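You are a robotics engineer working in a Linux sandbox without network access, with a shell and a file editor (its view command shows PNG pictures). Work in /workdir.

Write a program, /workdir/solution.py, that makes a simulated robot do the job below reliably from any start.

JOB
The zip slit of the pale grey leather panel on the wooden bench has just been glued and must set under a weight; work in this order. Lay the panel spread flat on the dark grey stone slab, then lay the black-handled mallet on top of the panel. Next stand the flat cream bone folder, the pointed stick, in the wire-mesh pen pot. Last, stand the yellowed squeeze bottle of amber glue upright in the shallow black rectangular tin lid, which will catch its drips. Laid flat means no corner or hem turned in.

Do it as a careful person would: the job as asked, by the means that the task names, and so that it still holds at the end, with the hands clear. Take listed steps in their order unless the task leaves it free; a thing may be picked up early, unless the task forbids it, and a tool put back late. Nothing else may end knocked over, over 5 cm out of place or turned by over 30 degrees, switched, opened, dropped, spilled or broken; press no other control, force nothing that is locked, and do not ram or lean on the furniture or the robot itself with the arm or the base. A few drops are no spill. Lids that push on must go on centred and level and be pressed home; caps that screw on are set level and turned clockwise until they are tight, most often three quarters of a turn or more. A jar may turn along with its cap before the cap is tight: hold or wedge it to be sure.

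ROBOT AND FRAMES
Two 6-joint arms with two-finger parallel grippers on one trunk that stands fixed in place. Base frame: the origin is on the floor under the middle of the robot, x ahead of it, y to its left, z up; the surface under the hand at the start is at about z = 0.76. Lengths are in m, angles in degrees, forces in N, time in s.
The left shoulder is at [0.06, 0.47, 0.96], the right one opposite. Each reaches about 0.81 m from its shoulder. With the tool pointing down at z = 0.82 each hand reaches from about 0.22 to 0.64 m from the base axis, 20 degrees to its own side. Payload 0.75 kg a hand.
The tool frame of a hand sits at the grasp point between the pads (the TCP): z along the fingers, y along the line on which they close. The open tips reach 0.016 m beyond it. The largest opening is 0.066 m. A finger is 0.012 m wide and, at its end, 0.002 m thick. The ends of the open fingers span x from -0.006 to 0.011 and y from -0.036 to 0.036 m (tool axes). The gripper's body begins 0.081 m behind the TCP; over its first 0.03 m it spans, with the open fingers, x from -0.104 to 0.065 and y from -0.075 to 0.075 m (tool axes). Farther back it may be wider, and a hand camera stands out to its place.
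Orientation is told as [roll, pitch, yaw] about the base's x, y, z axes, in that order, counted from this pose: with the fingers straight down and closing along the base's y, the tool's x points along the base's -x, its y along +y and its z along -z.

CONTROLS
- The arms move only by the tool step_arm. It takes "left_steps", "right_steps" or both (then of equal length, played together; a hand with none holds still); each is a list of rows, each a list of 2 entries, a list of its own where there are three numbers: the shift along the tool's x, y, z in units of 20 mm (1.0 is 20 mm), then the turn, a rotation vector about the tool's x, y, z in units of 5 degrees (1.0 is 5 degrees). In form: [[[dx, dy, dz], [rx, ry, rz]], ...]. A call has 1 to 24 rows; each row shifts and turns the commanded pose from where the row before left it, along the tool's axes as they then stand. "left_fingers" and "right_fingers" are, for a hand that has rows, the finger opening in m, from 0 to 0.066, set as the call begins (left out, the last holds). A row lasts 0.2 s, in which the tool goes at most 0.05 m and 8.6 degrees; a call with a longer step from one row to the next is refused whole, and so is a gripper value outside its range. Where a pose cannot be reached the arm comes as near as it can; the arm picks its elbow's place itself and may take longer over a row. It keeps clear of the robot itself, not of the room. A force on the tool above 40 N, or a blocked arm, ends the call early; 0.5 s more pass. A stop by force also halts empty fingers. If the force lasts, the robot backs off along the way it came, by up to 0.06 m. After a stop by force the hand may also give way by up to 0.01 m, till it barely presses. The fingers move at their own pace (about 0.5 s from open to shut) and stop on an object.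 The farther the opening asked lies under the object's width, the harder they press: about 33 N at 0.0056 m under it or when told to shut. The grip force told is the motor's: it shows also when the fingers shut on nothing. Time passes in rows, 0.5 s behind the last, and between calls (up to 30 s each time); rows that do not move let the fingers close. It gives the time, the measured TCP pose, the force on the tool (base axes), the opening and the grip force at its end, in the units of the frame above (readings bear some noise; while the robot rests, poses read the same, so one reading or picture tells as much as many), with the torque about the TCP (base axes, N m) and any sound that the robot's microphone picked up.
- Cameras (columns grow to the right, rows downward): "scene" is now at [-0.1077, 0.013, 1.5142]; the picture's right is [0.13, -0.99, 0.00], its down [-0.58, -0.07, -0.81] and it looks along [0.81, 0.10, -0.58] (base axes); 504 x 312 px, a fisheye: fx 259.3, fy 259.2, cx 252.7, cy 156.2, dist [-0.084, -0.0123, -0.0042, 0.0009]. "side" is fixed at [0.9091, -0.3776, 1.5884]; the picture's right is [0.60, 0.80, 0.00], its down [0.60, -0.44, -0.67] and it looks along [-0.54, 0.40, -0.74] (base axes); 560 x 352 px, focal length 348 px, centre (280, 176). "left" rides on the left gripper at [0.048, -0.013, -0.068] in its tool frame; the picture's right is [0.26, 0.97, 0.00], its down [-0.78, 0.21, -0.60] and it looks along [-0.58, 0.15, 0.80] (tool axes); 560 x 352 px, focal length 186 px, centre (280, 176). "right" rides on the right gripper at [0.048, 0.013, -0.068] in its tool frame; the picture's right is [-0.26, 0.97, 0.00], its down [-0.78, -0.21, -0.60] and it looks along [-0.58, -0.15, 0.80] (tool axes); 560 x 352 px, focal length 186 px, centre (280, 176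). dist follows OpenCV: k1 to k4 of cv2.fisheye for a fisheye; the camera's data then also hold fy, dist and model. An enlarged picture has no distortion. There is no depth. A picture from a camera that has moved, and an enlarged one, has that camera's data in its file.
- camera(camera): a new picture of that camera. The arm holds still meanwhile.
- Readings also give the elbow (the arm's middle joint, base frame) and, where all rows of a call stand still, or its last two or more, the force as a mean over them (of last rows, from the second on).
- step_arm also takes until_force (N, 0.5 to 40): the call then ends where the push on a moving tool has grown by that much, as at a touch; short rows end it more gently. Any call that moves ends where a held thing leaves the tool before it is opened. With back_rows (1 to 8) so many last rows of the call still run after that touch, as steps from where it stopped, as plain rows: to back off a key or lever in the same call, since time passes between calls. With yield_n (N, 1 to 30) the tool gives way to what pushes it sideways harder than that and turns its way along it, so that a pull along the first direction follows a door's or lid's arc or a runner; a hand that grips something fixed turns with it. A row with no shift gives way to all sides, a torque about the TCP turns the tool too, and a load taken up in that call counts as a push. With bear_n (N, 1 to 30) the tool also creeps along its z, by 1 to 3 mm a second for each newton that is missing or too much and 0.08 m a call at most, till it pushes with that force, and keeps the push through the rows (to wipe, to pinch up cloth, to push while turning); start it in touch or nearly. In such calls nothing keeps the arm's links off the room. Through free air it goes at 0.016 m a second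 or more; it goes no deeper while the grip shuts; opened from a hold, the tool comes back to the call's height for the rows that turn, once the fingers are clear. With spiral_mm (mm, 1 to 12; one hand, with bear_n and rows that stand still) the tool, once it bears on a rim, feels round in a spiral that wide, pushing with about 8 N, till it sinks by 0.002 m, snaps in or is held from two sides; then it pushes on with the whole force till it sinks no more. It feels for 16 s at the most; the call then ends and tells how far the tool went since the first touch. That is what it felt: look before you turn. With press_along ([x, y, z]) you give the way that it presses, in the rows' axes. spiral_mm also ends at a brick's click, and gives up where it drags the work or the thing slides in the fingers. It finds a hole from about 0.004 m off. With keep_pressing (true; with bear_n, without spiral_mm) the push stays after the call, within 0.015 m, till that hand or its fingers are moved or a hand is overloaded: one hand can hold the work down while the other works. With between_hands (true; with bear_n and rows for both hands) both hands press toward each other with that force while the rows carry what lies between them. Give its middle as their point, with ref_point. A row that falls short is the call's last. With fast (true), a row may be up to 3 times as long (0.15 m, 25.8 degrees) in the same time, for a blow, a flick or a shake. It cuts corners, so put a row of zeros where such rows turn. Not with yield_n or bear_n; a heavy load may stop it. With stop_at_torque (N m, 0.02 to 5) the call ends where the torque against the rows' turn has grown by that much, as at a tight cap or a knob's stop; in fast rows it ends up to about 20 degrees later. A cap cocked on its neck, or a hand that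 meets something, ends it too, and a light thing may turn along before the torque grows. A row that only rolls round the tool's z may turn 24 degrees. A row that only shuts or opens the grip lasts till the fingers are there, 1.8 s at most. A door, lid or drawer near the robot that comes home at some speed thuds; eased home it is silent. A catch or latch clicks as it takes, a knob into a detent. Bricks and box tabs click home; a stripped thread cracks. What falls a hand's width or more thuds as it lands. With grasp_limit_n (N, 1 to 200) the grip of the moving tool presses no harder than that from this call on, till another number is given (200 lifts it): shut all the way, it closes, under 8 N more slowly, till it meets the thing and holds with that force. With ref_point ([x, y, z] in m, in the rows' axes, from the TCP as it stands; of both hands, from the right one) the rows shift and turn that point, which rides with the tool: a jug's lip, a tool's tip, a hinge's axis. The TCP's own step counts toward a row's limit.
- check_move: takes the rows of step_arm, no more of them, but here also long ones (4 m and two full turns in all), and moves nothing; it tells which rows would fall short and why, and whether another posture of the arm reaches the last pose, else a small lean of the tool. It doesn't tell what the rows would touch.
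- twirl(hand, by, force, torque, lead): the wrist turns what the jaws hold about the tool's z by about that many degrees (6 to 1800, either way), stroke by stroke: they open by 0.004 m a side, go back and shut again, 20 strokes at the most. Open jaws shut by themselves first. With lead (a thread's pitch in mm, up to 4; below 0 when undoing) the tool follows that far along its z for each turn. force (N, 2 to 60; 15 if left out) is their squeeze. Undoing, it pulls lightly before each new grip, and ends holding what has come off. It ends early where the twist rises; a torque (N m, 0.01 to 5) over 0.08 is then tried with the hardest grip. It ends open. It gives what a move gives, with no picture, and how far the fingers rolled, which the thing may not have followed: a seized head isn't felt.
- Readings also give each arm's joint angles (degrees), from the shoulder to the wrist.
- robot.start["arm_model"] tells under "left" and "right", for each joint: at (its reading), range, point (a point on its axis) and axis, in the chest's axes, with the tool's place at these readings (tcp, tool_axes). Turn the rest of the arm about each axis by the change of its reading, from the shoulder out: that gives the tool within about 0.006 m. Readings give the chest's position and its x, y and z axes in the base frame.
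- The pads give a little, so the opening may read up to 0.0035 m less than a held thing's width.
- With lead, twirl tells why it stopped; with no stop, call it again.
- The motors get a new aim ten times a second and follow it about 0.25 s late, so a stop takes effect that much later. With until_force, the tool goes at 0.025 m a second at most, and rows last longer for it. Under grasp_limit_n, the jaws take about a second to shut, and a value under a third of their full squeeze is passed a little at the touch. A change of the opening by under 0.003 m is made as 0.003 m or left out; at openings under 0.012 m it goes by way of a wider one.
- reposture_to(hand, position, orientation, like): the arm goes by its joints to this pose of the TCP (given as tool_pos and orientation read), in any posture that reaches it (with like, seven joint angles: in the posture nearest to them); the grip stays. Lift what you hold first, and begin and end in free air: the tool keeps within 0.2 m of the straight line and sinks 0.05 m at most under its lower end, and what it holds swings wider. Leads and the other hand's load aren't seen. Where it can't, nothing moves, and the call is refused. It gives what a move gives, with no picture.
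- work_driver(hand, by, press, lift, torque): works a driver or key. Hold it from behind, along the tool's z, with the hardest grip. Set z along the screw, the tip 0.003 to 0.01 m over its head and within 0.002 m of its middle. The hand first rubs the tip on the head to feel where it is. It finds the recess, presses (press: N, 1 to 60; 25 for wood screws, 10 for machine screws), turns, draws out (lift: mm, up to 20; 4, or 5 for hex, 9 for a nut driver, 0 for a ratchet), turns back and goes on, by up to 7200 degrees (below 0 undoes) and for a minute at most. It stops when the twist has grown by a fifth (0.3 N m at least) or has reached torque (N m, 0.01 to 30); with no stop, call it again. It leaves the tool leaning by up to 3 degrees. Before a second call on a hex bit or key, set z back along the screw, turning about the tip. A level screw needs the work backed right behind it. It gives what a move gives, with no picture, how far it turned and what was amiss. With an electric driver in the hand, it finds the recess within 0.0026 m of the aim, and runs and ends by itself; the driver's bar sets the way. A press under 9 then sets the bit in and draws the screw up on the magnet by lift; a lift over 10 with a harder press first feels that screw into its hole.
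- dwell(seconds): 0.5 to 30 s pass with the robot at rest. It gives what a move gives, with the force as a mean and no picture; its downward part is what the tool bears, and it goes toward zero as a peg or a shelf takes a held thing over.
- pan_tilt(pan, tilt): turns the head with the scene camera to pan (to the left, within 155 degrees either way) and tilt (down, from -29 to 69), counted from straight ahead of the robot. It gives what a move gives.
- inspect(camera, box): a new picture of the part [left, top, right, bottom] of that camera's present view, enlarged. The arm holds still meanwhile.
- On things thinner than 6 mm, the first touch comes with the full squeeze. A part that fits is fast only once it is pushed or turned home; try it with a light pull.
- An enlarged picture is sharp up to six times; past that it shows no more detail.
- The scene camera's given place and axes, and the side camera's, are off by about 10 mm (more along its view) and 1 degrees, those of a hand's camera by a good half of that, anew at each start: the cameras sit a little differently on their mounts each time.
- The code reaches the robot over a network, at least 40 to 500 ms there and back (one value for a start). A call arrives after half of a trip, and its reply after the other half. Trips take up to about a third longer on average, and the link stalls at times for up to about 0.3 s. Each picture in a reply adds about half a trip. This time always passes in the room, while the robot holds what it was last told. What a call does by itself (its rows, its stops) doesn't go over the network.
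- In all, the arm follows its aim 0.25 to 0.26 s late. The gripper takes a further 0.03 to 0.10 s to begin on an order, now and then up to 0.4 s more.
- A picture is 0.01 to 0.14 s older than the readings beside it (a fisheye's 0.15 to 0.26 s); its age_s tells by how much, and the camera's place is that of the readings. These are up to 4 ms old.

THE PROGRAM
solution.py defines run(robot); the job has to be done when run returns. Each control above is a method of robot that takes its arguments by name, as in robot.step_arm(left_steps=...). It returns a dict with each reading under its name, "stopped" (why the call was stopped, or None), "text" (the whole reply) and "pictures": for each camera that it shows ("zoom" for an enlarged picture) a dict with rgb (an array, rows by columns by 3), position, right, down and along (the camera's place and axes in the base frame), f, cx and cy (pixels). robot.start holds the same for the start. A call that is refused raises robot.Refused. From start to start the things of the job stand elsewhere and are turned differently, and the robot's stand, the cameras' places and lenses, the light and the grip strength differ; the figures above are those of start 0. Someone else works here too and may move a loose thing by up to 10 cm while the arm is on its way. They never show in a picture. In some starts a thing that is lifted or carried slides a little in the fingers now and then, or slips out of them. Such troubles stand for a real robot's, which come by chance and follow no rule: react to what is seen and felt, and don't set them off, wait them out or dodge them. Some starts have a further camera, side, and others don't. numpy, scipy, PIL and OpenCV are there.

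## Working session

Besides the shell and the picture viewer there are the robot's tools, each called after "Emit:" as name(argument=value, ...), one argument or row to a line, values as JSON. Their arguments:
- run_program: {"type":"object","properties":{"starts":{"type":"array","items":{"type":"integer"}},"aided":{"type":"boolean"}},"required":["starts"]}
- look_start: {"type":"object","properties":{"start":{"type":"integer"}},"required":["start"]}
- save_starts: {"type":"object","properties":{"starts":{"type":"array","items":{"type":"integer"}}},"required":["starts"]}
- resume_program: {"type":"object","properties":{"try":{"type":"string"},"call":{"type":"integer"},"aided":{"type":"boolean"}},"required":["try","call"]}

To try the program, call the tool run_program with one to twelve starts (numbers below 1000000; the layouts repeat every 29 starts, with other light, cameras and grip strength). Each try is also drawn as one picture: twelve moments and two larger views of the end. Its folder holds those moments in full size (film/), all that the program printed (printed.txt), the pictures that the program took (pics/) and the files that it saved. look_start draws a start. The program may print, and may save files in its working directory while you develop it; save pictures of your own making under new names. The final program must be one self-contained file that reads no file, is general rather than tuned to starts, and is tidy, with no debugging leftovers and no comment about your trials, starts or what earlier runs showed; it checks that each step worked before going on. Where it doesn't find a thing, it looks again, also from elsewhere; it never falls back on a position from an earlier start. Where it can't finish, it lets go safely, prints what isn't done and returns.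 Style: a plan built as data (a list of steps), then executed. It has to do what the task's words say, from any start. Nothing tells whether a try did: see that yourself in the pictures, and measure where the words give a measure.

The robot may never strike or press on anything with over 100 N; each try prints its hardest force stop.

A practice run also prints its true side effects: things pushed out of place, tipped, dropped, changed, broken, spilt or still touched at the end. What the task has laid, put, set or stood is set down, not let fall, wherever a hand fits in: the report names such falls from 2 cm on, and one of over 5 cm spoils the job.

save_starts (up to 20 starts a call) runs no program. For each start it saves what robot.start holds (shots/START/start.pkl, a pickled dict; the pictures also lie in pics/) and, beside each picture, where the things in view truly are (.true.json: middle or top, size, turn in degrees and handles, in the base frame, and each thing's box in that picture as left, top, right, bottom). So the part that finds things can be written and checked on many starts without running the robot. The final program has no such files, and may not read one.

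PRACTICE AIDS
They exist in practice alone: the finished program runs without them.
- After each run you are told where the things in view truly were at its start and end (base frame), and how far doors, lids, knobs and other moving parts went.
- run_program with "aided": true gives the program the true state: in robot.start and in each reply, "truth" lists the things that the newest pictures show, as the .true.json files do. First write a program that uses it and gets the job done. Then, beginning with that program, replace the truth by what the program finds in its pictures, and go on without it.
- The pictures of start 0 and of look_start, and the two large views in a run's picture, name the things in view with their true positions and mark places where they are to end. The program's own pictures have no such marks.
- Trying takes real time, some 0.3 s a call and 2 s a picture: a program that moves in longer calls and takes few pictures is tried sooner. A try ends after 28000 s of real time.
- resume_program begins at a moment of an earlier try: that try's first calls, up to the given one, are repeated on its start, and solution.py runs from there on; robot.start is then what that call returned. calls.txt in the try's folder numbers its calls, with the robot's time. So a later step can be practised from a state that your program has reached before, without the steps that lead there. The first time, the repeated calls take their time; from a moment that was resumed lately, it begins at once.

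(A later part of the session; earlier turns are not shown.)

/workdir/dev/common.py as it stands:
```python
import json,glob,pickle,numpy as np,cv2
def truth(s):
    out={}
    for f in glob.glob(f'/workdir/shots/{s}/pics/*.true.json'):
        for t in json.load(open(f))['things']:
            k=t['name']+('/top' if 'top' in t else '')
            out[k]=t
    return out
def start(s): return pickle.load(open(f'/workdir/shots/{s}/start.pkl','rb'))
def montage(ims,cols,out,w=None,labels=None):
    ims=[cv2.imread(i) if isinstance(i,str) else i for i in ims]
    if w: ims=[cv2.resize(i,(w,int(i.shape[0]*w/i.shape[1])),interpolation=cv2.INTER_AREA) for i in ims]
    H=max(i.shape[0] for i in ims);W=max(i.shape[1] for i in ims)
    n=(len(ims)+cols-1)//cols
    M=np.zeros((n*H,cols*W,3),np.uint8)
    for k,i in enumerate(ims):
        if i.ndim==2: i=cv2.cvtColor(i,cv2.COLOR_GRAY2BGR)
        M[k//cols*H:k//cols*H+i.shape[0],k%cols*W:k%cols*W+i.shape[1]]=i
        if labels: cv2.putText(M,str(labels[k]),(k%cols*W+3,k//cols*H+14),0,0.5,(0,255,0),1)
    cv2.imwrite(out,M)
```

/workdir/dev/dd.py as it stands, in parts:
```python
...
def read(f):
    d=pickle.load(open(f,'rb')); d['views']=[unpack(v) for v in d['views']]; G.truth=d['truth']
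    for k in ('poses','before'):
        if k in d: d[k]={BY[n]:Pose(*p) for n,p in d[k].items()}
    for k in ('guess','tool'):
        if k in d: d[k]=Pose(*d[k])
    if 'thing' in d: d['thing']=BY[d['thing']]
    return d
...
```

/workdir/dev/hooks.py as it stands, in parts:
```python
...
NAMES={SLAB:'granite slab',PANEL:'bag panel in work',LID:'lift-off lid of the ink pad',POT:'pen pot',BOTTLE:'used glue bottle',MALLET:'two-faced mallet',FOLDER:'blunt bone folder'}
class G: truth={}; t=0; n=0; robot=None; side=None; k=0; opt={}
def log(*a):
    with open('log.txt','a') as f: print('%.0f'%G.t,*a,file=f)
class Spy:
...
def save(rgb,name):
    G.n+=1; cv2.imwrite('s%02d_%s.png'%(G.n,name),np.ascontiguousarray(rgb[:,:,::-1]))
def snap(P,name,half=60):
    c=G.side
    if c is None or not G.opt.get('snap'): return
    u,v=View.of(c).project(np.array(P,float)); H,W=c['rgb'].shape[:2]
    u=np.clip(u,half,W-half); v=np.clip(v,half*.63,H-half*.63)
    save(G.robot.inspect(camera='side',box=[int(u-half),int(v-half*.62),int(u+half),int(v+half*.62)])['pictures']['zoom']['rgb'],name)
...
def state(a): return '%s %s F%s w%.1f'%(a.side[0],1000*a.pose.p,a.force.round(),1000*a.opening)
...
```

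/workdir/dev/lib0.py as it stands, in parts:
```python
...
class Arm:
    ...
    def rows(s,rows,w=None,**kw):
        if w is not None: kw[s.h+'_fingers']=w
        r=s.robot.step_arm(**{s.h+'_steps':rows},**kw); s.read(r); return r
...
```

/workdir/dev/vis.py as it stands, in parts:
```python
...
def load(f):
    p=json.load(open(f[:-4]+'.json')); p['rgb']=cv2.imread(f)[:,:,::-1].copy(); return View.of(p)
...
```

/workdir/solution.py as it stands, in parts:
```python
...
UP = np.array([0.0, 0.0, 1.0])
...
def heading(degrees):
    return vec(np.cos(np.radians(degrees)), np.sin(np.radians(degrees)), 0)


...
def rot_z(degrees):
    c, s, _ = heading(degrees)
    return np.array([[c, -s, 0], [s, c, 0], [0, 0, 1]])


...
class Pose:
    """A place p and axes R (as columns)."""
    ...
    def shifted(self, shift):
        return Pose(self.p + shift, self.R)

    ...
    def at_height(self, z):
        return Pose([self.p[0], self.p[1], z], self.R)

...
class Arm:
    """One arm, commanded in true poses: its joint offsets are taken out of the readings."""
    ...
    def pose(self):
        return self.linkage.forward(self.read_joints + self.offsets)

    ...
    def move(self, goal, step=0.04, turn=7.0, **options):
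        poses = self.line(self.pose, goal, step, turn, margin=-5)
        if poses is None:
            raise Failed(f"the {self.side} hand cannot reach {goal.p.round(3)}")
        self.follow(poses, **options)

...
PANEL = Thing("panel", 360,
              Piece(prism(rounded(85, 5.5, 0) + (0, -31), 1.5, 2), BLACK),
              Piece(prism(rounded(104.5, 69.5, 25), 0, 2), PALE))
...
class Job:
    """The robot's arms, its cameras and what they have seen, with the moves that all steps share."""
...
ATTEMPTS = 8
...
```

View /workdir/dev/v.png

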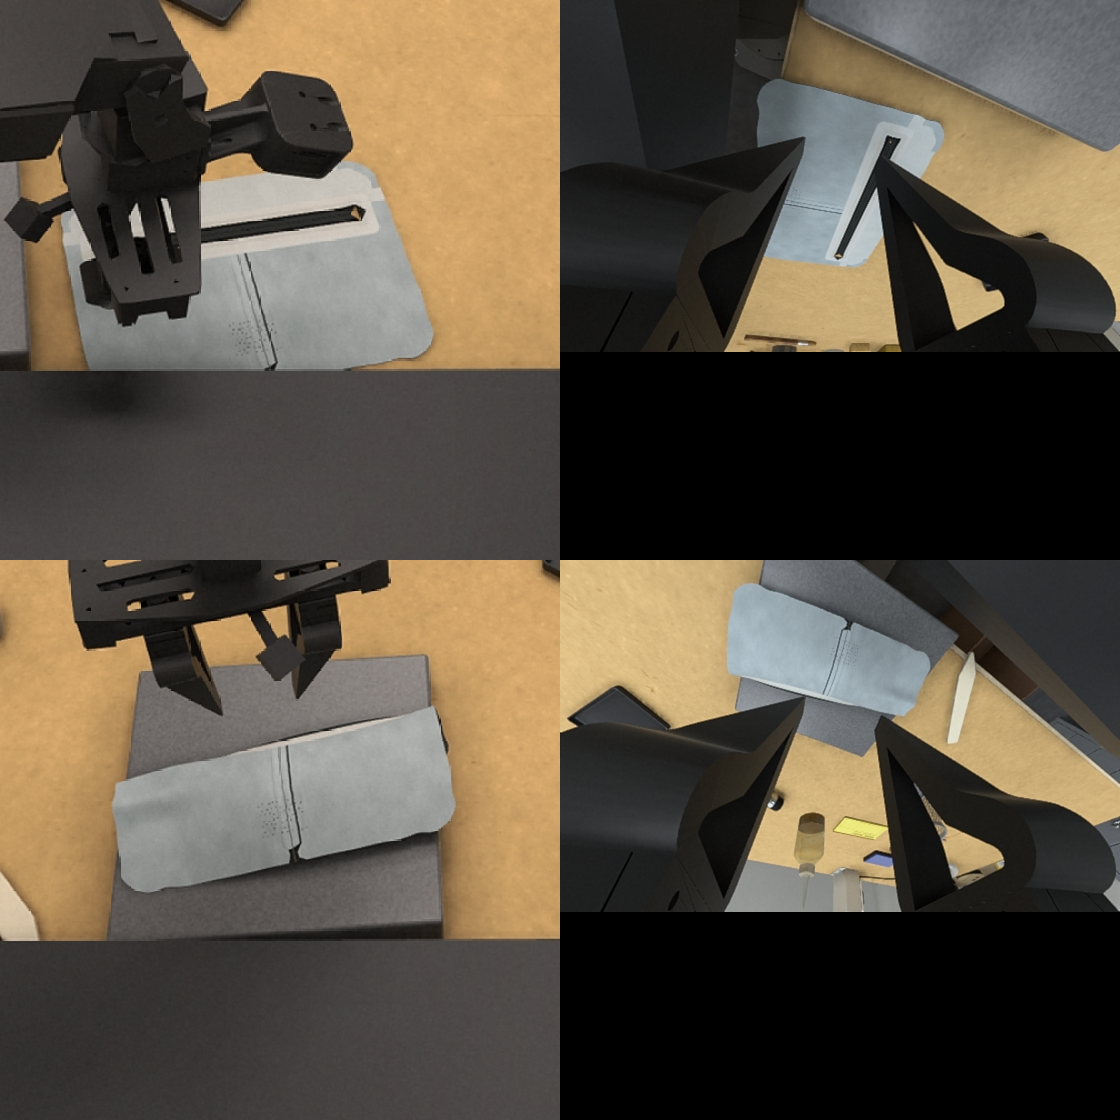

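```bash
cd /workdir && cat > dev/t2.py <<'E'
def tweak():
    global PLAN, ATTEMPTS
    G.opt.update(snap=0,moves=1)
    PLAN=PLAN[:1]; ATTEMPTS=1
_play2=Arm.play
def play2(a,rows,opening=None,**o):
    if a.holding and opening is None:
        for i in range(0,len(rows),3):
            r=_play2(a,rows[i:i+3],**o); G.opt['snap']=1; snap(a.pose.p*(1,1,0)+(0,-.04,.8),'mv',45); G.opt['snap']=0
            save(G.robot.camera(camera=a.side)['pictures'][a.side]['rgb'],'hand')
            t=G.truth[NAMES[PANEL]]; log('   ',state(a),t['lies_open'],(1000*np.array(t['own_corners'])).astype(int).tolist())
            if r: return r
        return
    return _play2(a,rows,opening,**o)
Arm.play=play2
E
cat src/*.py dev/hooks.py dev/t2.py > solution.py
```

```text
(no output)
```

Emit:
run_program(
  starts=[0],
  aided=true,
)

```text
start 0: the program ran to its end; ended at 90 s after 96 calls; force stops 0; side effects: none; picture: runs/022_start0/film.png
truly, at the start (base frame, m): bag panel in work middle [0.28, -0.117, 0.761], its own corners [[0.191, -0.034, 0.761], [0.222, -0.223, 0.762], [0.353, -0.202, 0.761], [0.322, -0.013, 0.761]], 100% lying open; granite slab top [0.301, 0.117, 0.789], turned -86.0 degrees; two-faced mallet middle [0.694, 0.076, 0.772], turned 67.0 degrees; blunt bone folder middle [0.251, 0.302, 0.763], turned -138.0 degrees; pen pot top [0.446, 0.379, 0.764], turned 83.0 degrees; used glue bottle middle [0.645, 0.251, 0.819], turned 134.0 degrees; ink pad lid top [0.535, -0.123, 0.764], turned -34.0 degrees; pen pot middle [0.446, 0.379, 0.809], turned 83.0 degrees; nozzle cap of the used glue bottle middle [0.645, 0.251, 0.898], turned 134.0 degrees; granite slab middle [0.301, 0.117, 0.775], turned -86.0 degrees; pad of work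 tickets middle [0.63, 0.385, 0.763], turned -84.0 degrees; pencil middle [0.58, 0.56, 0.764], turned -80.0 degrees; rubber stamp middle [0.67, 0.56, 0.799], turned -85.0 degrees; lift-off lid of the ink pad middle [0.535, -0.123, 0.765], turned -34.0 degrees; ink pad middle [0.754, 0.56, 0.767], turned -90.0 degrees
truly, at the end (base frame, m): bag panel in work middle [0.302, 0.121, 0.791], its own corners [[0.229, 0.217, 0.791], [0.228, 0.025, 0.791], [0.361, 0.026, 0.791], [0.359, 0.217, 0.791]], 100% lying open; granite slab top [0.301, 0.117, 0.789], turned -86.0 degrees; two-faced mallet middle [0.694, 0.076, 0.772], turned 67.0 degrees; blunt bone folder middle [0.251, 0.302, 0.763], turned -138.0 degrees; pen pot top [0.446, 0.379, 0.764], turned 83.0 degrees; used glue bottle middle [0.645, 0.251, 0.819], turned 134.0 degrees; ink pad lid top [0.535, -0.123, 0.764], turned -34.0 degrees; lid of the glue pot middle [0.36, -0.65, 0.818], turned -90.0 degrees; glue brush middle [0.335, -0.576, 0.765], turned -87.0 degrees; glue pot middle [0.36, -0.65, 0.791], turned -90.0 degrees; nozzle cap of the new glue bottle middle [0.5, -0.65, 0.898], turned -70.0 degrees; pen pot middle [0.446, 0.379, 0.809], turned 83.0 degrees; steel star stamp middle [0.33, -0.719, 0.767], turned -90.0 degrees; new glue bottle middle [0.5, -0.65, 0.819], turned -70.0 degrees; crepe rubber block middle [0.54, -0.57, 0.769], turned -70.0 degrees; pencil middle [0.58, 0.56, 0.764], turned -80.0 degrees
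The job is done.
```

```bash
cd /workdir && sed -n 16,50p runs/022_start0/log.txt | cut -c1-170; python - <<'E'
exec(open('dev/common.py').read())
montage(sorted(glob.glob('runs/022_start0/s*_mv.png'))[:12],4,'dev/v.png',w=400)
E
```

```text
34    mv 2 l [245.6 -40.2 780.9] F[-7. 20.  3.] w40.0 off [ 0.  -2.4  2.4] 0.4 e64
34   fit#12 slab 2 held 0.75 [301. 117. 760.] 4 err [-0.4 -0.3  0.3] -0.2 tilt 0/0
47   fingers l [247.2 -46.9 780.2] F[-6. 14. 20.] w40.0 -> l [247.8 -49.5 780.2] F[-2.  7. 19.] w4.4
49     l [244.2 -36.  792.3] F[-0.  2. -7.] w2.4 0.96 [[203, -23, 761], [218, -213, 761], [348, -191, 761], [302, -5, 761]]
50     l [242.9 -31.9 826.1] F[-1.  1. -8.] w2.4 0.89 [[222, -17, 769], [199, -197, 761], [331, -187, 761], [299, -1, 784]]
52     l [243.6 -30.4 837.3] F[-0.  1. -8.] w2.4 0.88 [[223, -16, 780], [192, -190, 762], [324, -184, 761], [300, -1, 800]]
52    mv 7 l [243.6 -30.4 837.3] F[-0.  1. -8.] w2.4 off [ -2.    7.4 -22.7] 1.9 e62
54     l [254.    0.9 843.2] F[  7. -19.  -4.] w2.4 0.87 [[229, 18, 790], [182, -146, 764], [313, -158, 761], [312, 26, 801]]
56     l [267.3  30.5 848.9] F[  8. -19.  -3.] w2.4 0.84 [[250, 46, 791], [188, -111, 765], [319, -129, 761], [327, 52, 810]]
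57     l [280.2  60.3 855.8] F[  8. -17.  -3.] w2.4 0.83 [[263, 76, 798], [197, -74, 764], [327, -98, 761], [340, 81, 818]]
59     l [288.5  80.8 859.4] F[  8. -15.  -3.] w2.4 0.83 [[271, 97, 802], [202, -48, 764], [330, -78, 761], [348, 101, 818]]
59    mv 11 l [288.5  80.8 859.4] F[  8. -15.  -3.] w2.4 off [-2.5 -0.2  1.9] 0.5 e91
61     l [287.9 113.3 854.2] F[  7. -13.  -4.] w2.4 0.84 [[270, 129, 797], [208, -23, 764], [337, -49, 761], [337, 134, 794]]
62     l [286.5 146.7 849.1] F[  8. -12.  -3.] w2.4 0.87 [[268, 161, 791], [217, -10, 782], [349, -18, 772], [337, 166, 791]]
64     l [285.3 169.7 844.8] F[  8. -12.  -4.] w2.4 0.91 [[262, 185, 791], [222, 7, 790], [354, 0, 786], [339, 190, 792]]
64    mv 8 l [285.3 169.7 844.8] F[  8. -12.  -4.] w2.4 off [ 0.3 -1.1  2.3] 0.6 e112
66     l [284.4 187.7 834.9] F[  8. -12.  -4.] w2.4 0.93 [[255, 207, 790], [224, 21, 791], [357, 17, 790], [343, 208, 791]]
67     l [283.6 200.2 828.3] F[  8. -10.  -4.] w2.4 0.94 [[250, 219, 790], [227, 31, 791], [359, 30, 791], [344, 222, 791]]
67    mv 5 l [283.6 200.2 828.3] F[  8. -10.  -4.] w2.4 off [ 0.5 -0.4  0.8] 0.3 e119
69     l [284.4 200.8 812.5] F[ 1. -4.  6.] w2.4 0.99 [[245, 220, 791], [228, 30, 791], [360, 29, 791], [349, 221, 791]]
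69    mv 3 l [284.4 200.8 812.5] F[ 1. -4.  6.] w2.4 off [1.4 0.1 1. ] 0.4 e119
72   fingers l [284.4 200.8 812.5] F[ 1. -4.  6.] w2.4 -> l [283.7 200.7 812.2] F[ 2. -1.  0.] w40.0
73    mv 2 l [281.6 201.5 830.9] F[ -0.   1. -10.] w40.0 off [-1.4  0.8 -1.6] 0.4 e119
75   fingers l [281.6 201.5 830.9] F[ -0.   1. -10.] w40.0 -> l [281.7 200.6 832.3] F[-1.  2. -8.] w4.4
77    mv 3 l [284.  200.6 820.5] F[ 1. -2.  6.] w4.4 off [ 1.  -0.1  1. ] 0.4 e119
78    mv 5 l [283.8 202.  809. ] F[ 3. -2.  7.] w4.4 off [0.8 1.3 0.5] 0.2 e120
84    mv 4 l [280.1 200.8 847.9] F[ 0.  1. -8.] w4.0 off [-2.9  0.1 -9.6] 1.3 e117
88    mv 17 l [ 245.6  501.  1047.7] F[ 3. -1. -8.] w4.0 off [-4.4  1.  -2.3] 2.0 e121
88   fit#13 slab 1  0.73 [301. 116. 760.] 4 err [-0.3 -0.5  0.3] -0.2 tilt 0/0
88   fit#14 panel 1  0.00 [ 265. -132.  760.] 100 err [ -31.4 -251.7  -30. ] 10.1 top 0.797 open 1.0 cz [791 791 791 791]
88   fit#16 tin lid 1  0.82 [ 536. -124.  760.] 146 err [ 1.  -1.1 -0.2] 0.2 tilt 0/0
88   fit#20 panel 1  0.97 [293. 121. 790.] 91 err [-3.   0.3  0. ] 0.3 top 0.797 open 1.0 cz [791 791 791 791]
88 survey d33 missing [] cpu 2
88 STEP -> True
88 wall 199.0835976600647 cpu 13.941077676
```

View /workdir/dev/v.png

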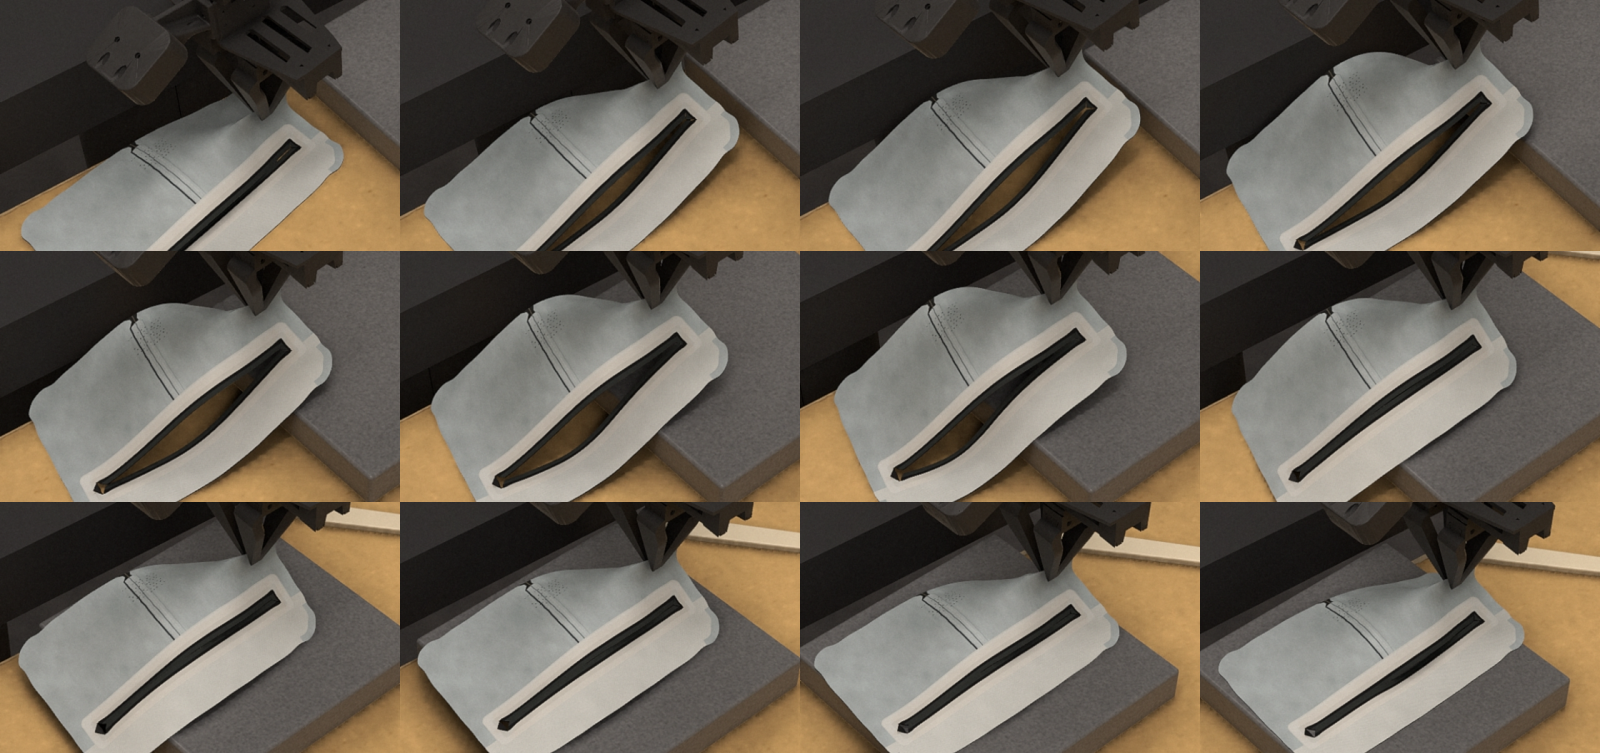

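```bash
cd /workdir && cat > dev/peek.py <<'E'
def run(robot):
    G.robot=Spy(robot); G.opt['snap']=1
    G.side=G.robot.camera(camera='side')['pictures']['side']
    t=G.truth[NAMES[PANEL]]; snap(t['centre'],'mv',48)
    print(t['lies_open'],(1000*np.array(t['own_corners'])).astype(int).tolist())
E
cat src/*.py dev/hooks.py dev/peek.py > solution.py
```

```text
(no output)
```

Emit:
resume_program(
  try="021_start0",
  call=40,
  aided=true,
)

```text
start 0: the program ran to its end; ended at 49 s after 2 calls; force stops 0; side effects: panel is still touched; picture: runs/023_start0/film.png
truly, at the start (base frame, m): bag panel in work middle [0.28, -0.117, 0.761], its own corners [[0.191, -0.034, 0.761], [0.222, -0.223, 0.762], [0.353, -0.202, 0.761], [0.322, -0.013, 0.761]], 100% lying open; granite slab top [0.301, 0.117, 0.789], turned -86.0 degrees; two-faced mallet middle [0.694, 0.076, 0.772], turned 67.0 degrees; blunt bone folder middle [0.251, 0.302, 0.763], turned -138.0 degrees; pen pot top [0.446, 0.379, 0.764], turned 83.0 degrees; used glue bottle middle [0.645, 0.251, 0.819], turned 134.0 degrees; ink pad lid top [0.535, -0.123, 0.764], turned -34.0 degrees; pen pot middle [0.446, 0.379, 0.809], turned 83.0 degrees; nozzle cap of the used glue bottle middle [0.645, 0.251, 0.898], turned 134.0 degrees; granite slab middle [0.301, 0.117, 0.775], turned -86.0 degrees; pad of work tickets middle [0.63, 0.385, 0.763], turned -84.0 degrees; pencil middle [0.58, 0.56, 0.764], turned -80.0 degrees; rubber stamp middle [0.67, 0.56, 0.799], turned -85.0 degrees; lift-off lid of the ink pad middle [0.535, -0.123, 0.765], turned -34.0 degrees; ink pad middle [0.754, 0.56, 0.767], turned -90.0 degrees
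truly, at the end (base frame, m): bag panel in work middle [0.27, -0.106, 0.791], its own corners [[0.223, -0.023, 0.786], [0.208, -0.199, 0.761], [0.339, -0.186, 0.761], [0.283, -0.009, 0.776]], 85% lying open; granite slab top [0.301, 0.117, 0.789], turned -86.0 degrees; two-faced mallet middle [0.694, 0.076, 0.772], turned 67.0 degrees; blunt bone folder middle [0.251, 0.302, 0.763], turned -138.0 degrees; pen pot top [0.446, 0.379, 0.764], turned 83.0 degrees; used glue bottle middle [0.645, 0.251, 0.819], turned 134.0 degrees; ink pad lid top [0.535, -0.123, 0.764], turned -34.0 degrees; granite slab middle [0.301, 0.117, 0.775], turned -86.0 degrees; lid of the glue pot middle [0.36, -0.65, 0.818], turned -90.0 degrees; glue brush middle [0.335, -0.576, 0.765], turned -87.0 degrees; lift-off lid of the ink pad middle [0.535, -0.123, 0.765], turned -34.0 degrees; glue pot middle [0.36, -0.65, 0.791], turned -90.0 degrees; nozzle cap of the new glue bottle middle [0.5, -0.65, 0.898], turned -70.0 degrees; steel star stamp middle [0.33, -0.719, 0.767], turned -90.0 degrees; new glue bottle middle [0.5, -0.65, 0.819], turned -70.0 degrees; crepe rubber block middle [0.54, -0.57, 0.769], turned -70.0 degrees
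0.85 [[223, -23, 786], [208, -199, 761], [339, -186, 761], [282, -10, 774]]
```

Emit:
resume_program(
  try="021_start0",
  call=41,
  aided=true,
)

```text
start 0: the program ran to its end; ended at 53 s after 2 calls; force stops 0; side effects: panel is still touched; picture: runs/024_start0/film.png
truly, at the start (base frame, m): bag panel in work middle [0.28, -0.117, 0.761], its own corners [[0.191, -0.034, 0.761], [0.222, -0.223, 0.762], [0.353, -0.202, 0.761], [0.322, -0.013, 0.761]], 100% lying open; granite slab top [0.301, 0.117, 0.789], turned -86.0 degrees; two-faced mallet middle [0.694, 0.076, 0.772], turned 67.0 degrees; blunt bone folder middle [0.251, 0.302, 0.763], turned -138.0 degrees; pen pot top [0.446, 0.379, 0.764], turned 83.0 degrees; used glue bottle middle [0.645, 0.251, 0.819], turned 134.0 degrees; ink pad lid top [0.535, -0.123, 0.764], turned -34.0 degrees; pen pot middle [0.446, 0.379, 0.809], turned 83.0 degrees; nozzle cap of the used glue bottle middle [0.645, 0.251, 0.898], turned 134.0 degrees; granite slab middle [0.301, 0.117, 0.775], turned -86.0 degrees; pad of work tickets middle [0.63, 0.385, 0.763], turned -84.0 degrees; pencil middle [0.58, 0.56, 0.764], turned -80.0 degrees; rubber stamp middle [0.67, 0.56, 0.799], turned -85.0 degrees; lift-off lid of the ink pad middle [0.535, -0.123, 0.765], turned -34.0 degrees; ink pad middle [0.754, 0.56, 0.767], turned -90.0 degrees
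truly, at the end (base frame, m): bag panel in work middle [0.303, 0.005, 0.808], its own corners [[0.261, 0.093, 0.804], [0.256, -0.09, 0.793], [0.36, -0.075, 0.763], [0.26, 0.077, 0.791]], 66% lying open; granite slab top [0.301, 0.117, 0.789], turned -86.0 degrees; two-faced mallet middle [0.694, 0.076, 0.772], turned 67.0 degrees; blunt bone folder middle [0.251, 0.302, 0.763], turned -138.0 degrees; pen pot top [0.446, 0.379, 0.764], turned 83.0 degrees; used glue bottle middle [0.645, 0.251, 0.819], turned 134.0 degrees; ink pad lid top [0.535, -0.123, 0.764], turned -34.0 degrees; granite slab middle [0.301, 0.117, 0.775], turned -86.0 degrees; lid of the glue pot middle [0.36, -0.65, 0.818], turned -90.0 degrees; glue brush middle [0.335, -0.576, 0.765], turned -87.0 degrees; glue pot middle [0.36, -0.65, 0.791], turned -90.0 degrees; lift-off lid of the ink pad middle [0.535, -0.123, 0.765], turned -34.0 degrees; nozzle cap of the new glue bottle middle [0.5, -0.65, 0.898], turned -70.0 degrees; pen pot middle [0.446, 0.379, 0.809], turned 83.0 degrees; steel star stamp middle [0.33, -0.719, 0.767], turned -90.0 degrees; new glue bottle middle [0.5, -0.65, 0.819], turned -70.0 degrees
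0.66 [[261, 93, 804], [257, -91, 793], [360, -75, 763], [260, 77, 791]]
```

Emit:
resume_program(
  try="021_start0",
  call=42,
  aided=true,
)

```text
start 0: the program ran to its end; ended at 56 s after 2 calls; force stops 0; side effects: panel is still touched; picture: runs/025_start0/film.png
truly, at the start (base frame, m): bag panel in work middle [0.28, -0.117, 0.761], its own corners [[0.191, -0.034, 0.761], [0.222, -0.223, 0.762], [0.353, -0.202, 0.761], [0.322, -0.013, 0.761]], 100% lying open; granite slab top [0.301, 0.117, 0.789], turned -86.0 degrees; two-faced mallet middle [0.694, 0.076, 0.772], turned 67.0 degrees; blunt bone folder middle [0.251, 0.302, 0.763], turned -138.0 degrees; pen pot top [0.446, 0.379, 0.764], turned 83.0 degrees; used glue bottle middle [0.645, 0.251, 0.819], turned 134.0 degrees; ink pad lid top [0.535, -0.123, 0.764], turned -34.0 degrees; pen pot middle [0.446, 0.379, 0.809], turned 83.0 degrees; nozzle cap of the used glue bottle middle [0.645, 0.251, 0.898], turned 134.0 degrees; granite slab middle [0.301, 0.117, 0.775], turned -86.0 degrees; pad of work tickets middle [0.63, 0.385, 0.763], turned -84.0 degrees; pencil middle [0.58, 0.56, 0.764], turned -80.0 degrees; rubber stamp middle [0.67, 0.56, 0.799], turned -85.0 degrees; lift-off lid of the ink pad middle [0.535, -0.123, 0.765], turned -34.0 degrees; ink pad middle [0.754, 0.56, 0.767], turned -90.0 degrees
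truly, at the end (base frame, m): bag panel in work middle [0.297, 0.088, 0.807], its own corners [[0.258, 0.181, 0.794], [0.264, -0.008, 0.795], [0.325, -0.005, 0.78], [0.251, 0.168, 0.79]], 59% lying open; granite slab top [0.301, 0.117, 0.789], turned -86.0 degrees; two-faced mallet middle [0.694, 0.076, 0.772], turned 67.0 degrees; blunt bone folder middle [0.251, 0.302, 0.763], turned -138.0 degrees; pen pot top [0.446, 0.379, 0.764], turned 83.0 degrees; used glue bottle middle [0.645, 0.251, 0.819], turned 134.0 degrees; ink pad lid top [0.535, -0.123, 0.764], turned -34.0 degrees; granite slab middle [0.301, 0.117, 0.775], turned -86.0 degrees; pen pot middle [0.446, 0.379, 0.809], turned 83.0 degrees; lid of the glue pot middle [0.36, -0.65, 0.818], turned -90.0 degrees; glue brush middle [0.335, -0.576, 0.765], turned -87.0 degrees; glue pot middle [0.36, -0.65, 0.791], turned -90.0 degrees; nozzle cap of the new glue bottle middle [0.5, -0.65, 0.898], turned -70.0 degrees; steel star stamp middle [0.33, -0.719, 0.767], turned -90.0 degrees; nozzle cap of the used glue bottle middle [0.645, 0.251, 0.898], turned 134.0 degrees; new glue bottle middle [0.5, -0.65, 0.819], turned -70.0 degrees
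0.59 [[257, 181, 795], [266, -8, 794], [326, -5, 780], [251, 168, 790]]
```

```bash
cd /workdir && python - <<'E'
exec(open('dev/common.py').read())
montage(sorted(glob.glob('runs/02[345]_start0/s*_mv.png')),3,'dev/v.png',w=520)
E
grep -A3 "fingers.* w40.0 -> .* w[0-4]\.[0-9]$" runs/021*/log.txt | grep -A1 "F\[.* [12][0-9]\.\] w40" | cut -c6-170 | grep -v '^$' | head -60
```

```text
021_start0/log.txt:47   fingers l [246.8 -44.2 780.1] F[ 1. -3. 22.] w40.0 -> l [245.7 -45.8 780.1] F[-1.  4. 19.] w2.0
021_start0/log.txt-49    mv 7 l [245.  -34.9 842.7] F[ 0.  1. -7.] w2.0 off [ -0.7   2.9 -17.3] 2.0 e60
021_start1/log.txt:70   fingers r [ 245.  -182.5  776.6] F[ 1.  2. 24.] w40.0 -> r [ 245.4 -181.2  776.3] F[-2. -4. 18.] w4.5
021_start1/log.txt-72    mv 7 r [ 240.4 -190.5  850.2] F[  1.  -1. -10.] w2.2 off [-2.1 -4.6 -9.8] 1.4 e120
021_start11/log.txt:39   fingers r [ 298.9 -188.7  776.8] F[-9. -9. 22.] w40.0 -> r [ 301.  -186.3  776.6] F[-7. -6. 19.] w4.3
021_start11/log.txt-41    mv 7 r [ 295.4 -192.4  852.6] F[ 0. -1. -9.] w2.2 off [-1.9 -2.5 -7.4] 1.0 e114
021_start12/log.txt:74   fingers r [ 308.2 -233.3  776.7] F[-3. -3. 22.] w40.0 -> r [ 309.3 -232.5  776.8] F[-1. -2. 19.] w2.2
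021_start12/log.txt-77    mv 7 r [ 301.3 -237.7  852. ] F[  2.   0. -10.] w2.2 off [-3.2 -1.8 -8. ] 1.8 e120
021_start6/log.txt:70   fingers r [ 237.5 -134.9  777.1] F[-4. -7. 24.] w40.0 -> r [ 238.9 -132.5  777.3] F[-1. -2. 22.] w2.5
021_start6/log.txt-72    mv 7 r [ 236.6 -138.7  848.4] F[  0.  -2. -10.] w2.5 off [ -0.8  -3.3 -11.6] 1.8 e110
```

View /workdir/dev/v.png

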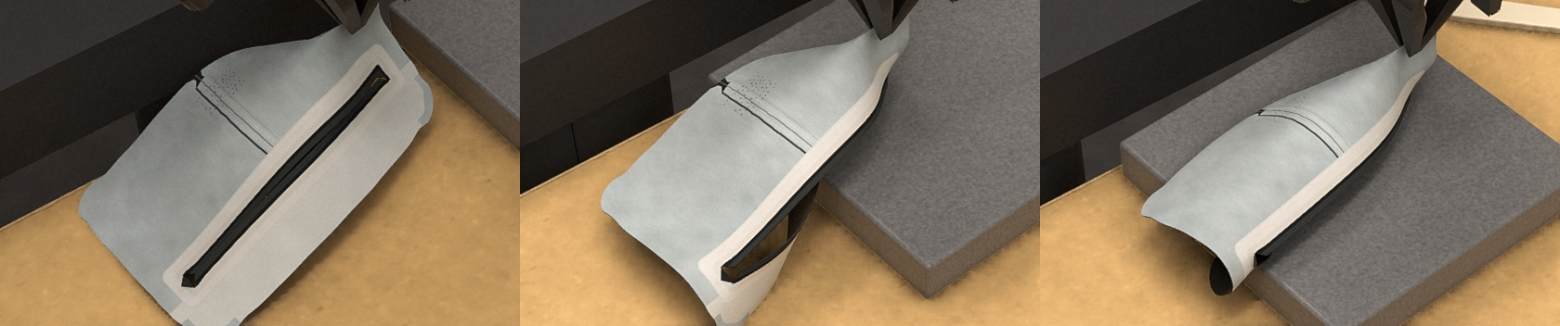

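```bash
cd /workdir && ls runs | head -30 | tr '\n' ' '; ls dev; for r in runs/00[1-9]*; do echo "== $r $(wc -l < $r/solution.py)"; grep -n -i "pinch\|cross" $r/solution.py | head -3 | cut -c1-160; done 2>/dev/null | head -70
```

```text
003_start3 004_start11 005_start11 005_start3 005_start9 006_start11 007_start11 008_start17 009_start11 009_start14 009_start25 009_start4 010_start11 010_start14 010_start25 010_start4 011_start11 011_start14 011_start25 012_start11 012_start14 012_start25 012_start4 013_start11 013_start25 014_start14 014_start17 014_start25 014_start4 015_start14 cal
col.py
common.py
dd.py
devlib.py
ed.py
exp1.py
exp10.py
exp11.py
exp12.py
exp2.py
exp3.py
exp4.py
exp5.py
exp6.py
exp7.py
exp8.py
exp9.py
fit1.py
fit2.py
hooks.py
ids.json
lib0.py
lidtest.py
m_a.png
m_b.png
m_c.png
moved.py
ms.py
peek.py
plantest.py
reg.py
reg2.py
shape.py
t1.py
t2.py
v.png
vis.py
vis2.py
== runs/003_start3 44
== runs/004_start11 71
== runs/005_start11 61
== runs/005_start3 61
== runs/005_start9 61
== runs/006_start11 511
== runs/007_start11 525
496:def pinch(robot,a,g,w,F,z0):
510:        pinch(robot,a,g,w,F,z0)
== runs/008_start17 521
== runs/009_start11 534
518:    def tilted(P,T,ang): return Pose(P.p,rot_about(np.cross(T@inward,UP)*ang)@P.R)
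== runs/009_start14 534
518:    def tilted(P,T,ang): return Pose(P.p,rot_about(np.cross(T@inward,UP)*ang)@P.R)
== runs/009_start25 534
518:    def tilted(P,T,ang): return Pose(P.p,rot_about(np.cross(T@inward,UP)*ang)@P.R)
== runs/009_start4 534
518:    def tilted(P,T,ang): return Pose(P.p,rot_about(np.cross(T@inward,UP)*ang)@P.R)
```

```bash
cd /workdir && tail -30 runs/007_start11/solution.py | cut -c1-220; cat runs/007_start11/printed.txt | cut -c1-200 | head -30; tail -24 runs/008_start17/solution.py | cut -c1-220;  cat runs/008_start17/printed.txt | cut -c1-160| head -30
```

```text
def pinch(robot,a,g,w,F,z0):
    a.move(g.at_height(z0+0.10),opening=w); a.move(g.at_height(z0+0.06)); a.move(g.at_height(z0+0.03),step=0.015)
    a.move(g.at_height(z0+0.018),step=0.004); show(a,'near')
    a.play([STILL]*5,bear_n=F); show(a,'bear')
    a.play([STILL]*6,0.0,bear_n=F); show(a,'shut')
def run(robot):
    (L,a),eyes=setup(robot,0)
    S=things(robot.start)['granite slab']; c0,yaw0=panel(robot.start)[:2]
    goal=Pose([*S['centre'][:2],0.79],rot_z(wrap(S['yaw']-10,90)+10)); home=Pose([*c0[:2],0.76],rot_z(yaw0))
    for (dx,dy,dyaw,w,F,z0,G,hh) in [(-0.02,0.082,90,0.05,10,0.76,goal,0.17),(-0.052,0,0,0.05,10,0.79,home,0.14)]:
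        c,yaw=panel(snap(robot,c0,'before'))[:2]
        print('---',dx,dy,dyaw,w,F,c,yaw,'goal',G.p,bearing(G.R[:,0]))
        rel=Pose([dx,dy,0],rot_z(dyaw)@FINGERS_DOWN)
        g=Pose(c,rot_z(yaw))*rel
        pinch(robot,a,g,w,F,z0)
        print(panel(snap(robot,g.p,'shut')))
        for h in (0.08,hh+0.03):
            a.move(g.at_height(z0+h),step=0.015); show(a,'lift')
            print(panel(snap(robot,(c+a.pose.p)/2,'lift',70)))
        save(eyes.head((c+a.pose.p)/2,0.15).rgb,'hang')
        t=G*rel
        back=-unit(G.R@vec(dx*(dy==0),dy,0))
        a.move(t.shifted(back*0.06+UP*hh),step=0.02); show(a,'over')
        print(panel(snap(robot,G.p+UP*.05,'over',70)))
        a.move(t.shifted(back*0.03+UP*0.04),step=0.012); show(a,'low')
        print(panel(snap(robot,G.p,'low')))
        a.move(t.shifted(UP*0.022),step=0.01); show(a,'down')
        print(panel(snap(robot,G.p,'down')))
        a.fingers(0.06); a.move(t.shifted(UP*0.12),step=0.02)
        print(panel(snap(robot,G.p,'end')))
--- -0.02 0.082 90 0.05 10 [ 0.33  -0.267  0.761] 9.107334312254403 goal [ 0.36  -0.015  0.79 ] 7.0
near r 12.9 [ 0.2966 -0.1887  0.7771] [-0.3 -0.3 99.3] F [2.1 2.5 8.3] w 0.0499 0.1  []
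bear r 14.6 [ 0.297  -0.1884  0.777 ] [-0.5 -0.4 99.4] F [-0.1 -1.6 15.1] w 0.0505 1.4  []
shut r 17.1 [ 0.2971 -0.1879  0.7768] [-0.5 -0.6 99.1] F [-1.  -0.4 13.5] w 0.0 25.9  []
(array([ 0.345, -0.268,  0.761]), 3.4682292589171397, 0.762, 1.0, array([0.761, 0.761, 0.761, 0.761]))
lift r 18.9 [ 0.2926 -0.1966  0.8228] [ 2.1  1.7 99.2] F [-1.5  0.7 -8.8] w 0.0 25.4  []
(array([ 0.345, -0.27 ,  0.761]), 5.1944289077348005, 0.762, 1.0, array([0.761, 0.761, 0.761, 0.761]))
lift r 21.8 [ 0.2964 -0.1884  0.9585] [ 0.   0.3 98.9] F [ 0.4 -0.2 -7.2] w 0.0 26.3  []
(array([ 0.345, -0.27 ,  0.761]), 5.1944289077348005, 0.762, 1.0, array([0.761, 0.761, 0.761, 0.761]))
over r 24.9 [0.3372 0.0032 0.9769] [-1.3 -1.2 97.1] F [-11.8 -21.1  -6.9] w 0.0 25.5  []
(array([ 0.345, -0.27 ,  0.761]), 5.1944289077348005, 0.762, 1.0, array([0.761, 0.761, 0.761, 0.761]))
low r 28.5 [0.335  0.0339 0.8302] [-0.   0.2 97. ] F [-12.4 -22.2   2. ] w 0.0 26.1  []
(array([ 0.345, -0.27 ,  0.761]), 5.1944289077348005, 0.762, 1.0, array([0.761, 0.761, 0.761, 0.761]))
down r 30.1 [0.3303 0.0657 0.8128] [-0.2 -0.  96.8] F [-11.2 -21.9   0.7] w 0.0 25.6  []
(array([ 0.345, -0.27 ,  0.761]), 5.1944289077348005, 0.762, 1.0, array([0.761, 0.761, 0.761, 0.761]))
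Traceback (most recent call last):
  File "solution.py", line 524, in run
    a.fingers(0.06); a.move(t.shifted(UP*0.12),step=0.02)
                     ~~~~~~^^^^^^^^^^^^^^^^^^^^^^^^^^^^^^
  File "solution.py", line 214, in move
    raise Failed(f"the {self.side} hand cannot reach {goal.p.round(3)}")
<run_path>.Failed: the right hand cannot reach [0.33  0.064 0.91 ]
    a.move(g.at_height(z0+0.019),step=0.004)
def run(robot):
    (L,a),eyes=setup(robot,0)
    home=Pose([0.36,-0.23,0.76],rot_z(5))
    trials=[]
    for F in (20,12):
      trials+=[(-0.02,0.082,90,0.066,F,0),(-0.02,-0.082,90,0.066,F,0),(-0.052,0,0,0.066,F,0),(-0.052,0.05,0,0.066,F,0),(0.052,0,0,0.066,F,0),(-0.02,0.055,0,0.066,F,0),
             (-0.02,0.075,0,0.066,F,-1),(-0.04,0,90,0.066,F,-1),(-0.035,0.068,45,0.066,F,-1),(-0.04,0.072,-45,0.05,F,0)]
    for (dx,dy,dyaw,w,F,roll) in trials:
        c,yaw=panel(robot.camera(camera='side'))[:2]
        if np.linalg.norm((c-home.p)[:2])>0.025 or abs(yaw-5)>15:
            rel=Pose([-0.015,0,0],FINGERS_DOWN); g=Pose(c,rot_z(yaw))*rel
            down(a,g,0.03); a.play([STILL]*3,bear_n=4); z=a.pose.p[2]
            a.move((home*rel).at_height(z),step=0.006,turn=2,bear_n=4); a.move(a.pose.at_height(0.82))
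            c1,yaw1=panel(robot.camera(camera='side'))[:2]; print('   drag',c[:2],round(yaw),'->',c1[:2],round(yaw1)); c,yaw=c1,yaw1
        g=Pose(c,rot_z(yaw))*Pose([dx,dy,0],rot_z(dyaw)@rot_x(roll)@FINGERS_DOWN)
        down(a,g,w)
        a.play([STILL]*5,bear_n=F); t0=np.degrees(a.pose.R[2,1]); f0=a.force[2]; tq=np.array(a.reply['right_ft_torque'])@a.pose.R[:,0]
        a.play([STILL]*6,0.0,bear_n=F)
        p=panel(snap(robot,c,'shut'))
        print(N[0],(dx,dy,dyaw,w,F,roll),'tilt %.2f %.2f F %.0f tq %.2f'%(t0,np.degrees(a.pose.R[2,1]),f0,tq),'w',a.opening,'slide %.3f'%((p[0]-c)@g.R[:,1]),p[2:4],a.reply['stopped'])
        if a.opening>0.0005: a.move(a.pose.shifted(UP*0.015))
        else: a.move(a.pose.shifted(UP*0.03))
        a.fingers(0.06); a.move(g.at_height(0.86),step=0.03)
calibration [159, 207, 100, 116, 171, 243, 91, 96, 172, 236] 0.4130210658635114 [1.05, 6.39, 4.86, -0.41, -0.45, -0.53, -1.06, -0.01, 0.11, 1.96, -1.49, -0.99, 
wall 41.76526093482971
   drag [ 0.33  -0.217] 9 -> [ 0.354 -0.235] 7
1 (-0.02, 0.082, 90, 0.066, 20, 0) tilt -0.56 -1.08 F 27 tq -1.11 w 0.0029 slide -0.010 (0.778, 0.97) None
2 (-0.02, -0.082, 90, 0.066, 20, 0) tilt -0.36 -0.77 F 28 tq -0.81 w 0.005 slide -0.025 (0.769, 1.0) None
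   drag [ 0.394 -0.216] 22 -> [ 0.361 -0.232] 5
3 (-0.052, 0, 0, 0.066, 20, 0) tilt 0.45 0.91 F 27 tq 0.97 w 0.0054 slide 0.005 (0.784, 0.88) None
4 (-0.052, 0.05, 0, 0.066, 20, 0) tilt 0.61 1.00 F 28 tq 0.99 w 0.0086 slide 0.016 (0.785, 0.92) None
5 (0.052, 0, 0, 0.066, 20, 0) tilt 0.34 0.70 F 26 tq 0.71 w 0.0047 slide 0.004 (0.816, 0.84) None
6 (-0.02, 0.055, 0, 0.066, 20, 0) tilt 0.74 0.99 F 28 tq 1.13 w 0.0025 slide 0.023 (0.783, 0.89) None
   drag [ 0.357 -0.205] 22 -> [ 0.357 -0.23 ] 6
7 (-0.02, 0.075, 0, 0.066, 20, -1) tilt -0.87 -0.11 F 28 tq 0.69 w 0.0029 slide 0.022 (0.797, 0.84) None
8 (-0.04, 0, 90, 0.066, 20, -1) tilt -1.60 -1.81 F 26 tq -0.75 w 0.004 slide -0.029 (0.778, 0.99) None
   drag [ 0.42  -0.223] 12 -> [ 0.359 -0.234] 6
9 (-0.035, 0.068, 45, 0.066, 20, -1) tilt -0.90 -1.06 F 26 tq -0.70 w 0.0036 slide 0.011 (0.785, 0.9) None
10 (-0.04, 0.072, -45, 0.05, 20, 0) tilt 0.92 1.42 F 26 tq 1.05 w 0.0025 slide 0.012 (0.788, 0.89) None
11 (-0.02, 0.082, 90, 0.066, 12, 0) tilt -0.51 -0.63 F 16 tq -0.44 w 0.0029 slide -0.024 (0.787, 0.89) None
   drag [ 0.399 -0.236] 21 -> [ 0.362 -0.233] 4
12 (-0.02, -0.082, 90, 0.066, 12, 0) tilt 0.02 -0.29 F 15 tq -0.10 w 0.0068 slide 0.004 (0.789, 0.81) None
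13 (-0.052, 0, 0, 0.066, 12, 0) tilt 0.55 0.55 F 11 tq 0.08 w 0.0025 slide 0.001 (0.794, 0.78) None
14 (-0.052, 0.05, 0, 0.066, 12, 0) tilt 0.43 0.64 F 16 tq 0.37 w 0.0025 slide 0.007 (0.784, 0.83) None
15 (0.052, 0, 0, 0.066, 12, 0) tilt 0.17 0.05 F 20 tq 0.29 w 0.0043 slide 0.004 (0.814, 0.76) None
16 (-0.02, 0.055, 0, 0.066, 12, 0) tilt 0.16 0.44 F 17 tq 0.58 w 0.0032 slide 0.015 (0.794, 0.77) None
17 (-0.02, 0.075, 0, 0.066, 12, -1) tilt -1.01 -1.04 F 16 tq -0.67 w 0.004 slide 0.025 (0.789, 0.81) None
18 (-0.04, 0, 90, 0.066, 12, -1) tilt -1.71 -1.83 F 15 tq -0.34 w 0.0018 slide -0.033 (0.786, 0.9) None
   drag [ 0.393 -0.198] 25 -> [ 0.358 -0.235] 6
19 (-0.035, 0.068, 45, 0.066, 12, -1) tilt -0.89 -1.13 F 15 tq 0.05 w 0.0068 slide 0.024 (0.785, 0.81) None
20 (-0.04, 0.072, -45, 0.05, 12, 0) tilt 0.40 0.50 F 18 tq 0.52 w 0.0018 slide 0.008 (0.801, 0.84) None
```

```bash
cd /workdir && cat > dev/res.py <<'E'
def resumed(robot,sid):
    import pickle
    s0=pickle.load(open('/workdir/shots/%d/start.pkl'%sid,'rb'))
    for k in s0: robot.start.setdefault(k,s0[k])
    G.robot=Spy(robot); G.key='_'.join(map(str,s0['left_tool_pos'])); G.sid=sid
    G.side=s0['pictures'].get('side'); G.opt.update(snap=1,moves=1)
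    job=Job(G.robot)
    x=np.load('/workdir/dev/cal/%s.npy'%G.key).reshape(5,6); job.eyes.head_error=x[0]
    for i,a in enumerate(job.arms): a.offsets,a.mount_error=x[1+2*i:3+2*i]
    return job
def peek(a,name=''):
    snap(a.pose.p*(1,1,.4)+(0,-.04,.47),'mv',52); t=G.truth[NAMES[PANEL]]
    log('  ',name,(1000*a.pose.p).round(),t['lies_open'],(1000*np.array(t['own_corners'])).astype(int).tolist())
E
cat > dev/t3.py <<'E'
def run(robot):
    job=resumed(robot,0); a=job.arms[0]; G.opt['moves']=0
    P=a.pose; home=Pose([.2457,-.0378,.7785],P.R); goal=Pose([.283,.2006,.8075],rot_z(-5)@P.R); ahead=heading(94)
    def lay(legs):
        for h,to_go,step in legs:
            a.move(goal.shifted(h*UP-to_go*ahead),step=step,turn=4); peek(a,h)
    for _ in range(2): a.move(home.at_height(.88),step=.012)
    peek(a,'lift')
    lay([(0.06, 0.12, 0.012), (0.035, 0.03, 0.012), (0.02, 0, 0.008), (0.004, 0, 0.008)])
    lay([(0.10, 0.03, 0.012),(0.17, 0.10, 0.012),(0.21, 0.19, 0.012), (0.16, 0.15, 0.012),(0.10, 0.09, 0.012), (0.035, 0.03, 0.012), (0.02, 0, 0.008), (0.004, 0, 0.008)])
E
cat src/*.py dev/hooks.py dev/res.py dev/t3.py > solution.py
```

```text
(no output)
```

Emit:
resume_program(
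  try="021_start0",
  call=39,
  aided=true,
)

```text
start 0: the program ran to its end; ended at 84 s after 30 calls; force stops 0; side effects: panel is still touched; picture: runs/026_start0/film.png
truly, at the start (base frame, m): bag panel in work middle [0.28, -0.117, 0.761], its own corners [[0.191, -0.034, 0.761], [0.222, -0.223, 0.762], [0.353, -0.202, 0.761], [0.322, -0.013, 0.761]], 100% lying open; granite slab top [0.301, 0.117, 0.789], turned -86.0 degrees; two-faced mallet middle [0.694, 0.076, 0.772], turned 67.0 degrees; blunt bone folder middle [0.251, 0.302, 0.763], turned -138.0 degrees; pen pot top [0.446, 0.379, 0.764], turned 83.0 degrees; used glue bottle middle [0.645, 0.251, 0.819], turned 134.0 degrees; ink pad lid top [0.535, -0.123, 0.764], turned -34.0 degrees; pen pot middle [0.446, 0.379, 0.809], turned 83.0 degrees; nozzle cap of the used glue bottle middle [0.645, 0.251, 0.898], turned 134.0 degrees; granite slab middle [0.301, 0.117, 0.775], turned -86.0 degrees; pad of work tickets middle [0.63, 0.385, 0.763], turned -84.0 degrees; pencil middle [0.58, 0.56, 0.764], turned -80.0 degrees; rubber stamp middle [0.67, 0.56, 0.799], turned -85.0 degrees; lift-off lid of the ink pad middle [0.535, -0.123, 0.765], turned -34.0 degrees; ink pad middle [0.754, 0.56, 0.767], turned -90.0 degrees
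truly, at the end (base frame, m): bag panel in work middle [0.3, 0.121, 0.793], its own corners [[0.244, 0.218, 0.791], [0.226, 0.028, 0.791], [0.358, 0.026, 0.791], [0.347, 0.218, 0.791]], 97% lying open; granite slab top [0.301, 0.117, 0.789], turned -86.0 degrees; two-faced mallet middle [0.694, 0.076, 0.772], turned 67.0 degrees; blunt bone folder middle [0.251, 0.302, 0.763], turned -138.0 degrees; pen pot top [0.446, 0.379, 0.764], turned 83.0 degrees; used glue bottle middle [0.645, 0.251, 0.819], turned 134.0 degrees; ink pad lid top [0.535, -0.123, 0.764], turned -34.0 degrees; granite slab middle [0.301, 0.117, 0.775], turned -86.0 degrees; pen pot middle [0.446, 0.379, 0.809], turned 83.0 degrees; lid of the glue pot middle [0.36, -0.65, 0.818], turned -90.0 degrees; glue brush middle [0.335, -0.576, 0.765], turned -87.0 degrees; glue pot middle [0.36, -0.65, 0.791], turned -90.0 degrees; nozzle cap of the new glue bottle middle [0.5, -0.65, 0.898], turned -70.0 degrees; steel star stamp middle [0.33, -0.719, 0.767], turned -90.0 degrees; nozzle cap of the used glue bottle middle [0.645, 0.251, 0.898], turned 134.0 degrees; new glue bottle middle [0.5, -0.65, 0.819], turned -70.0 degrees
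```

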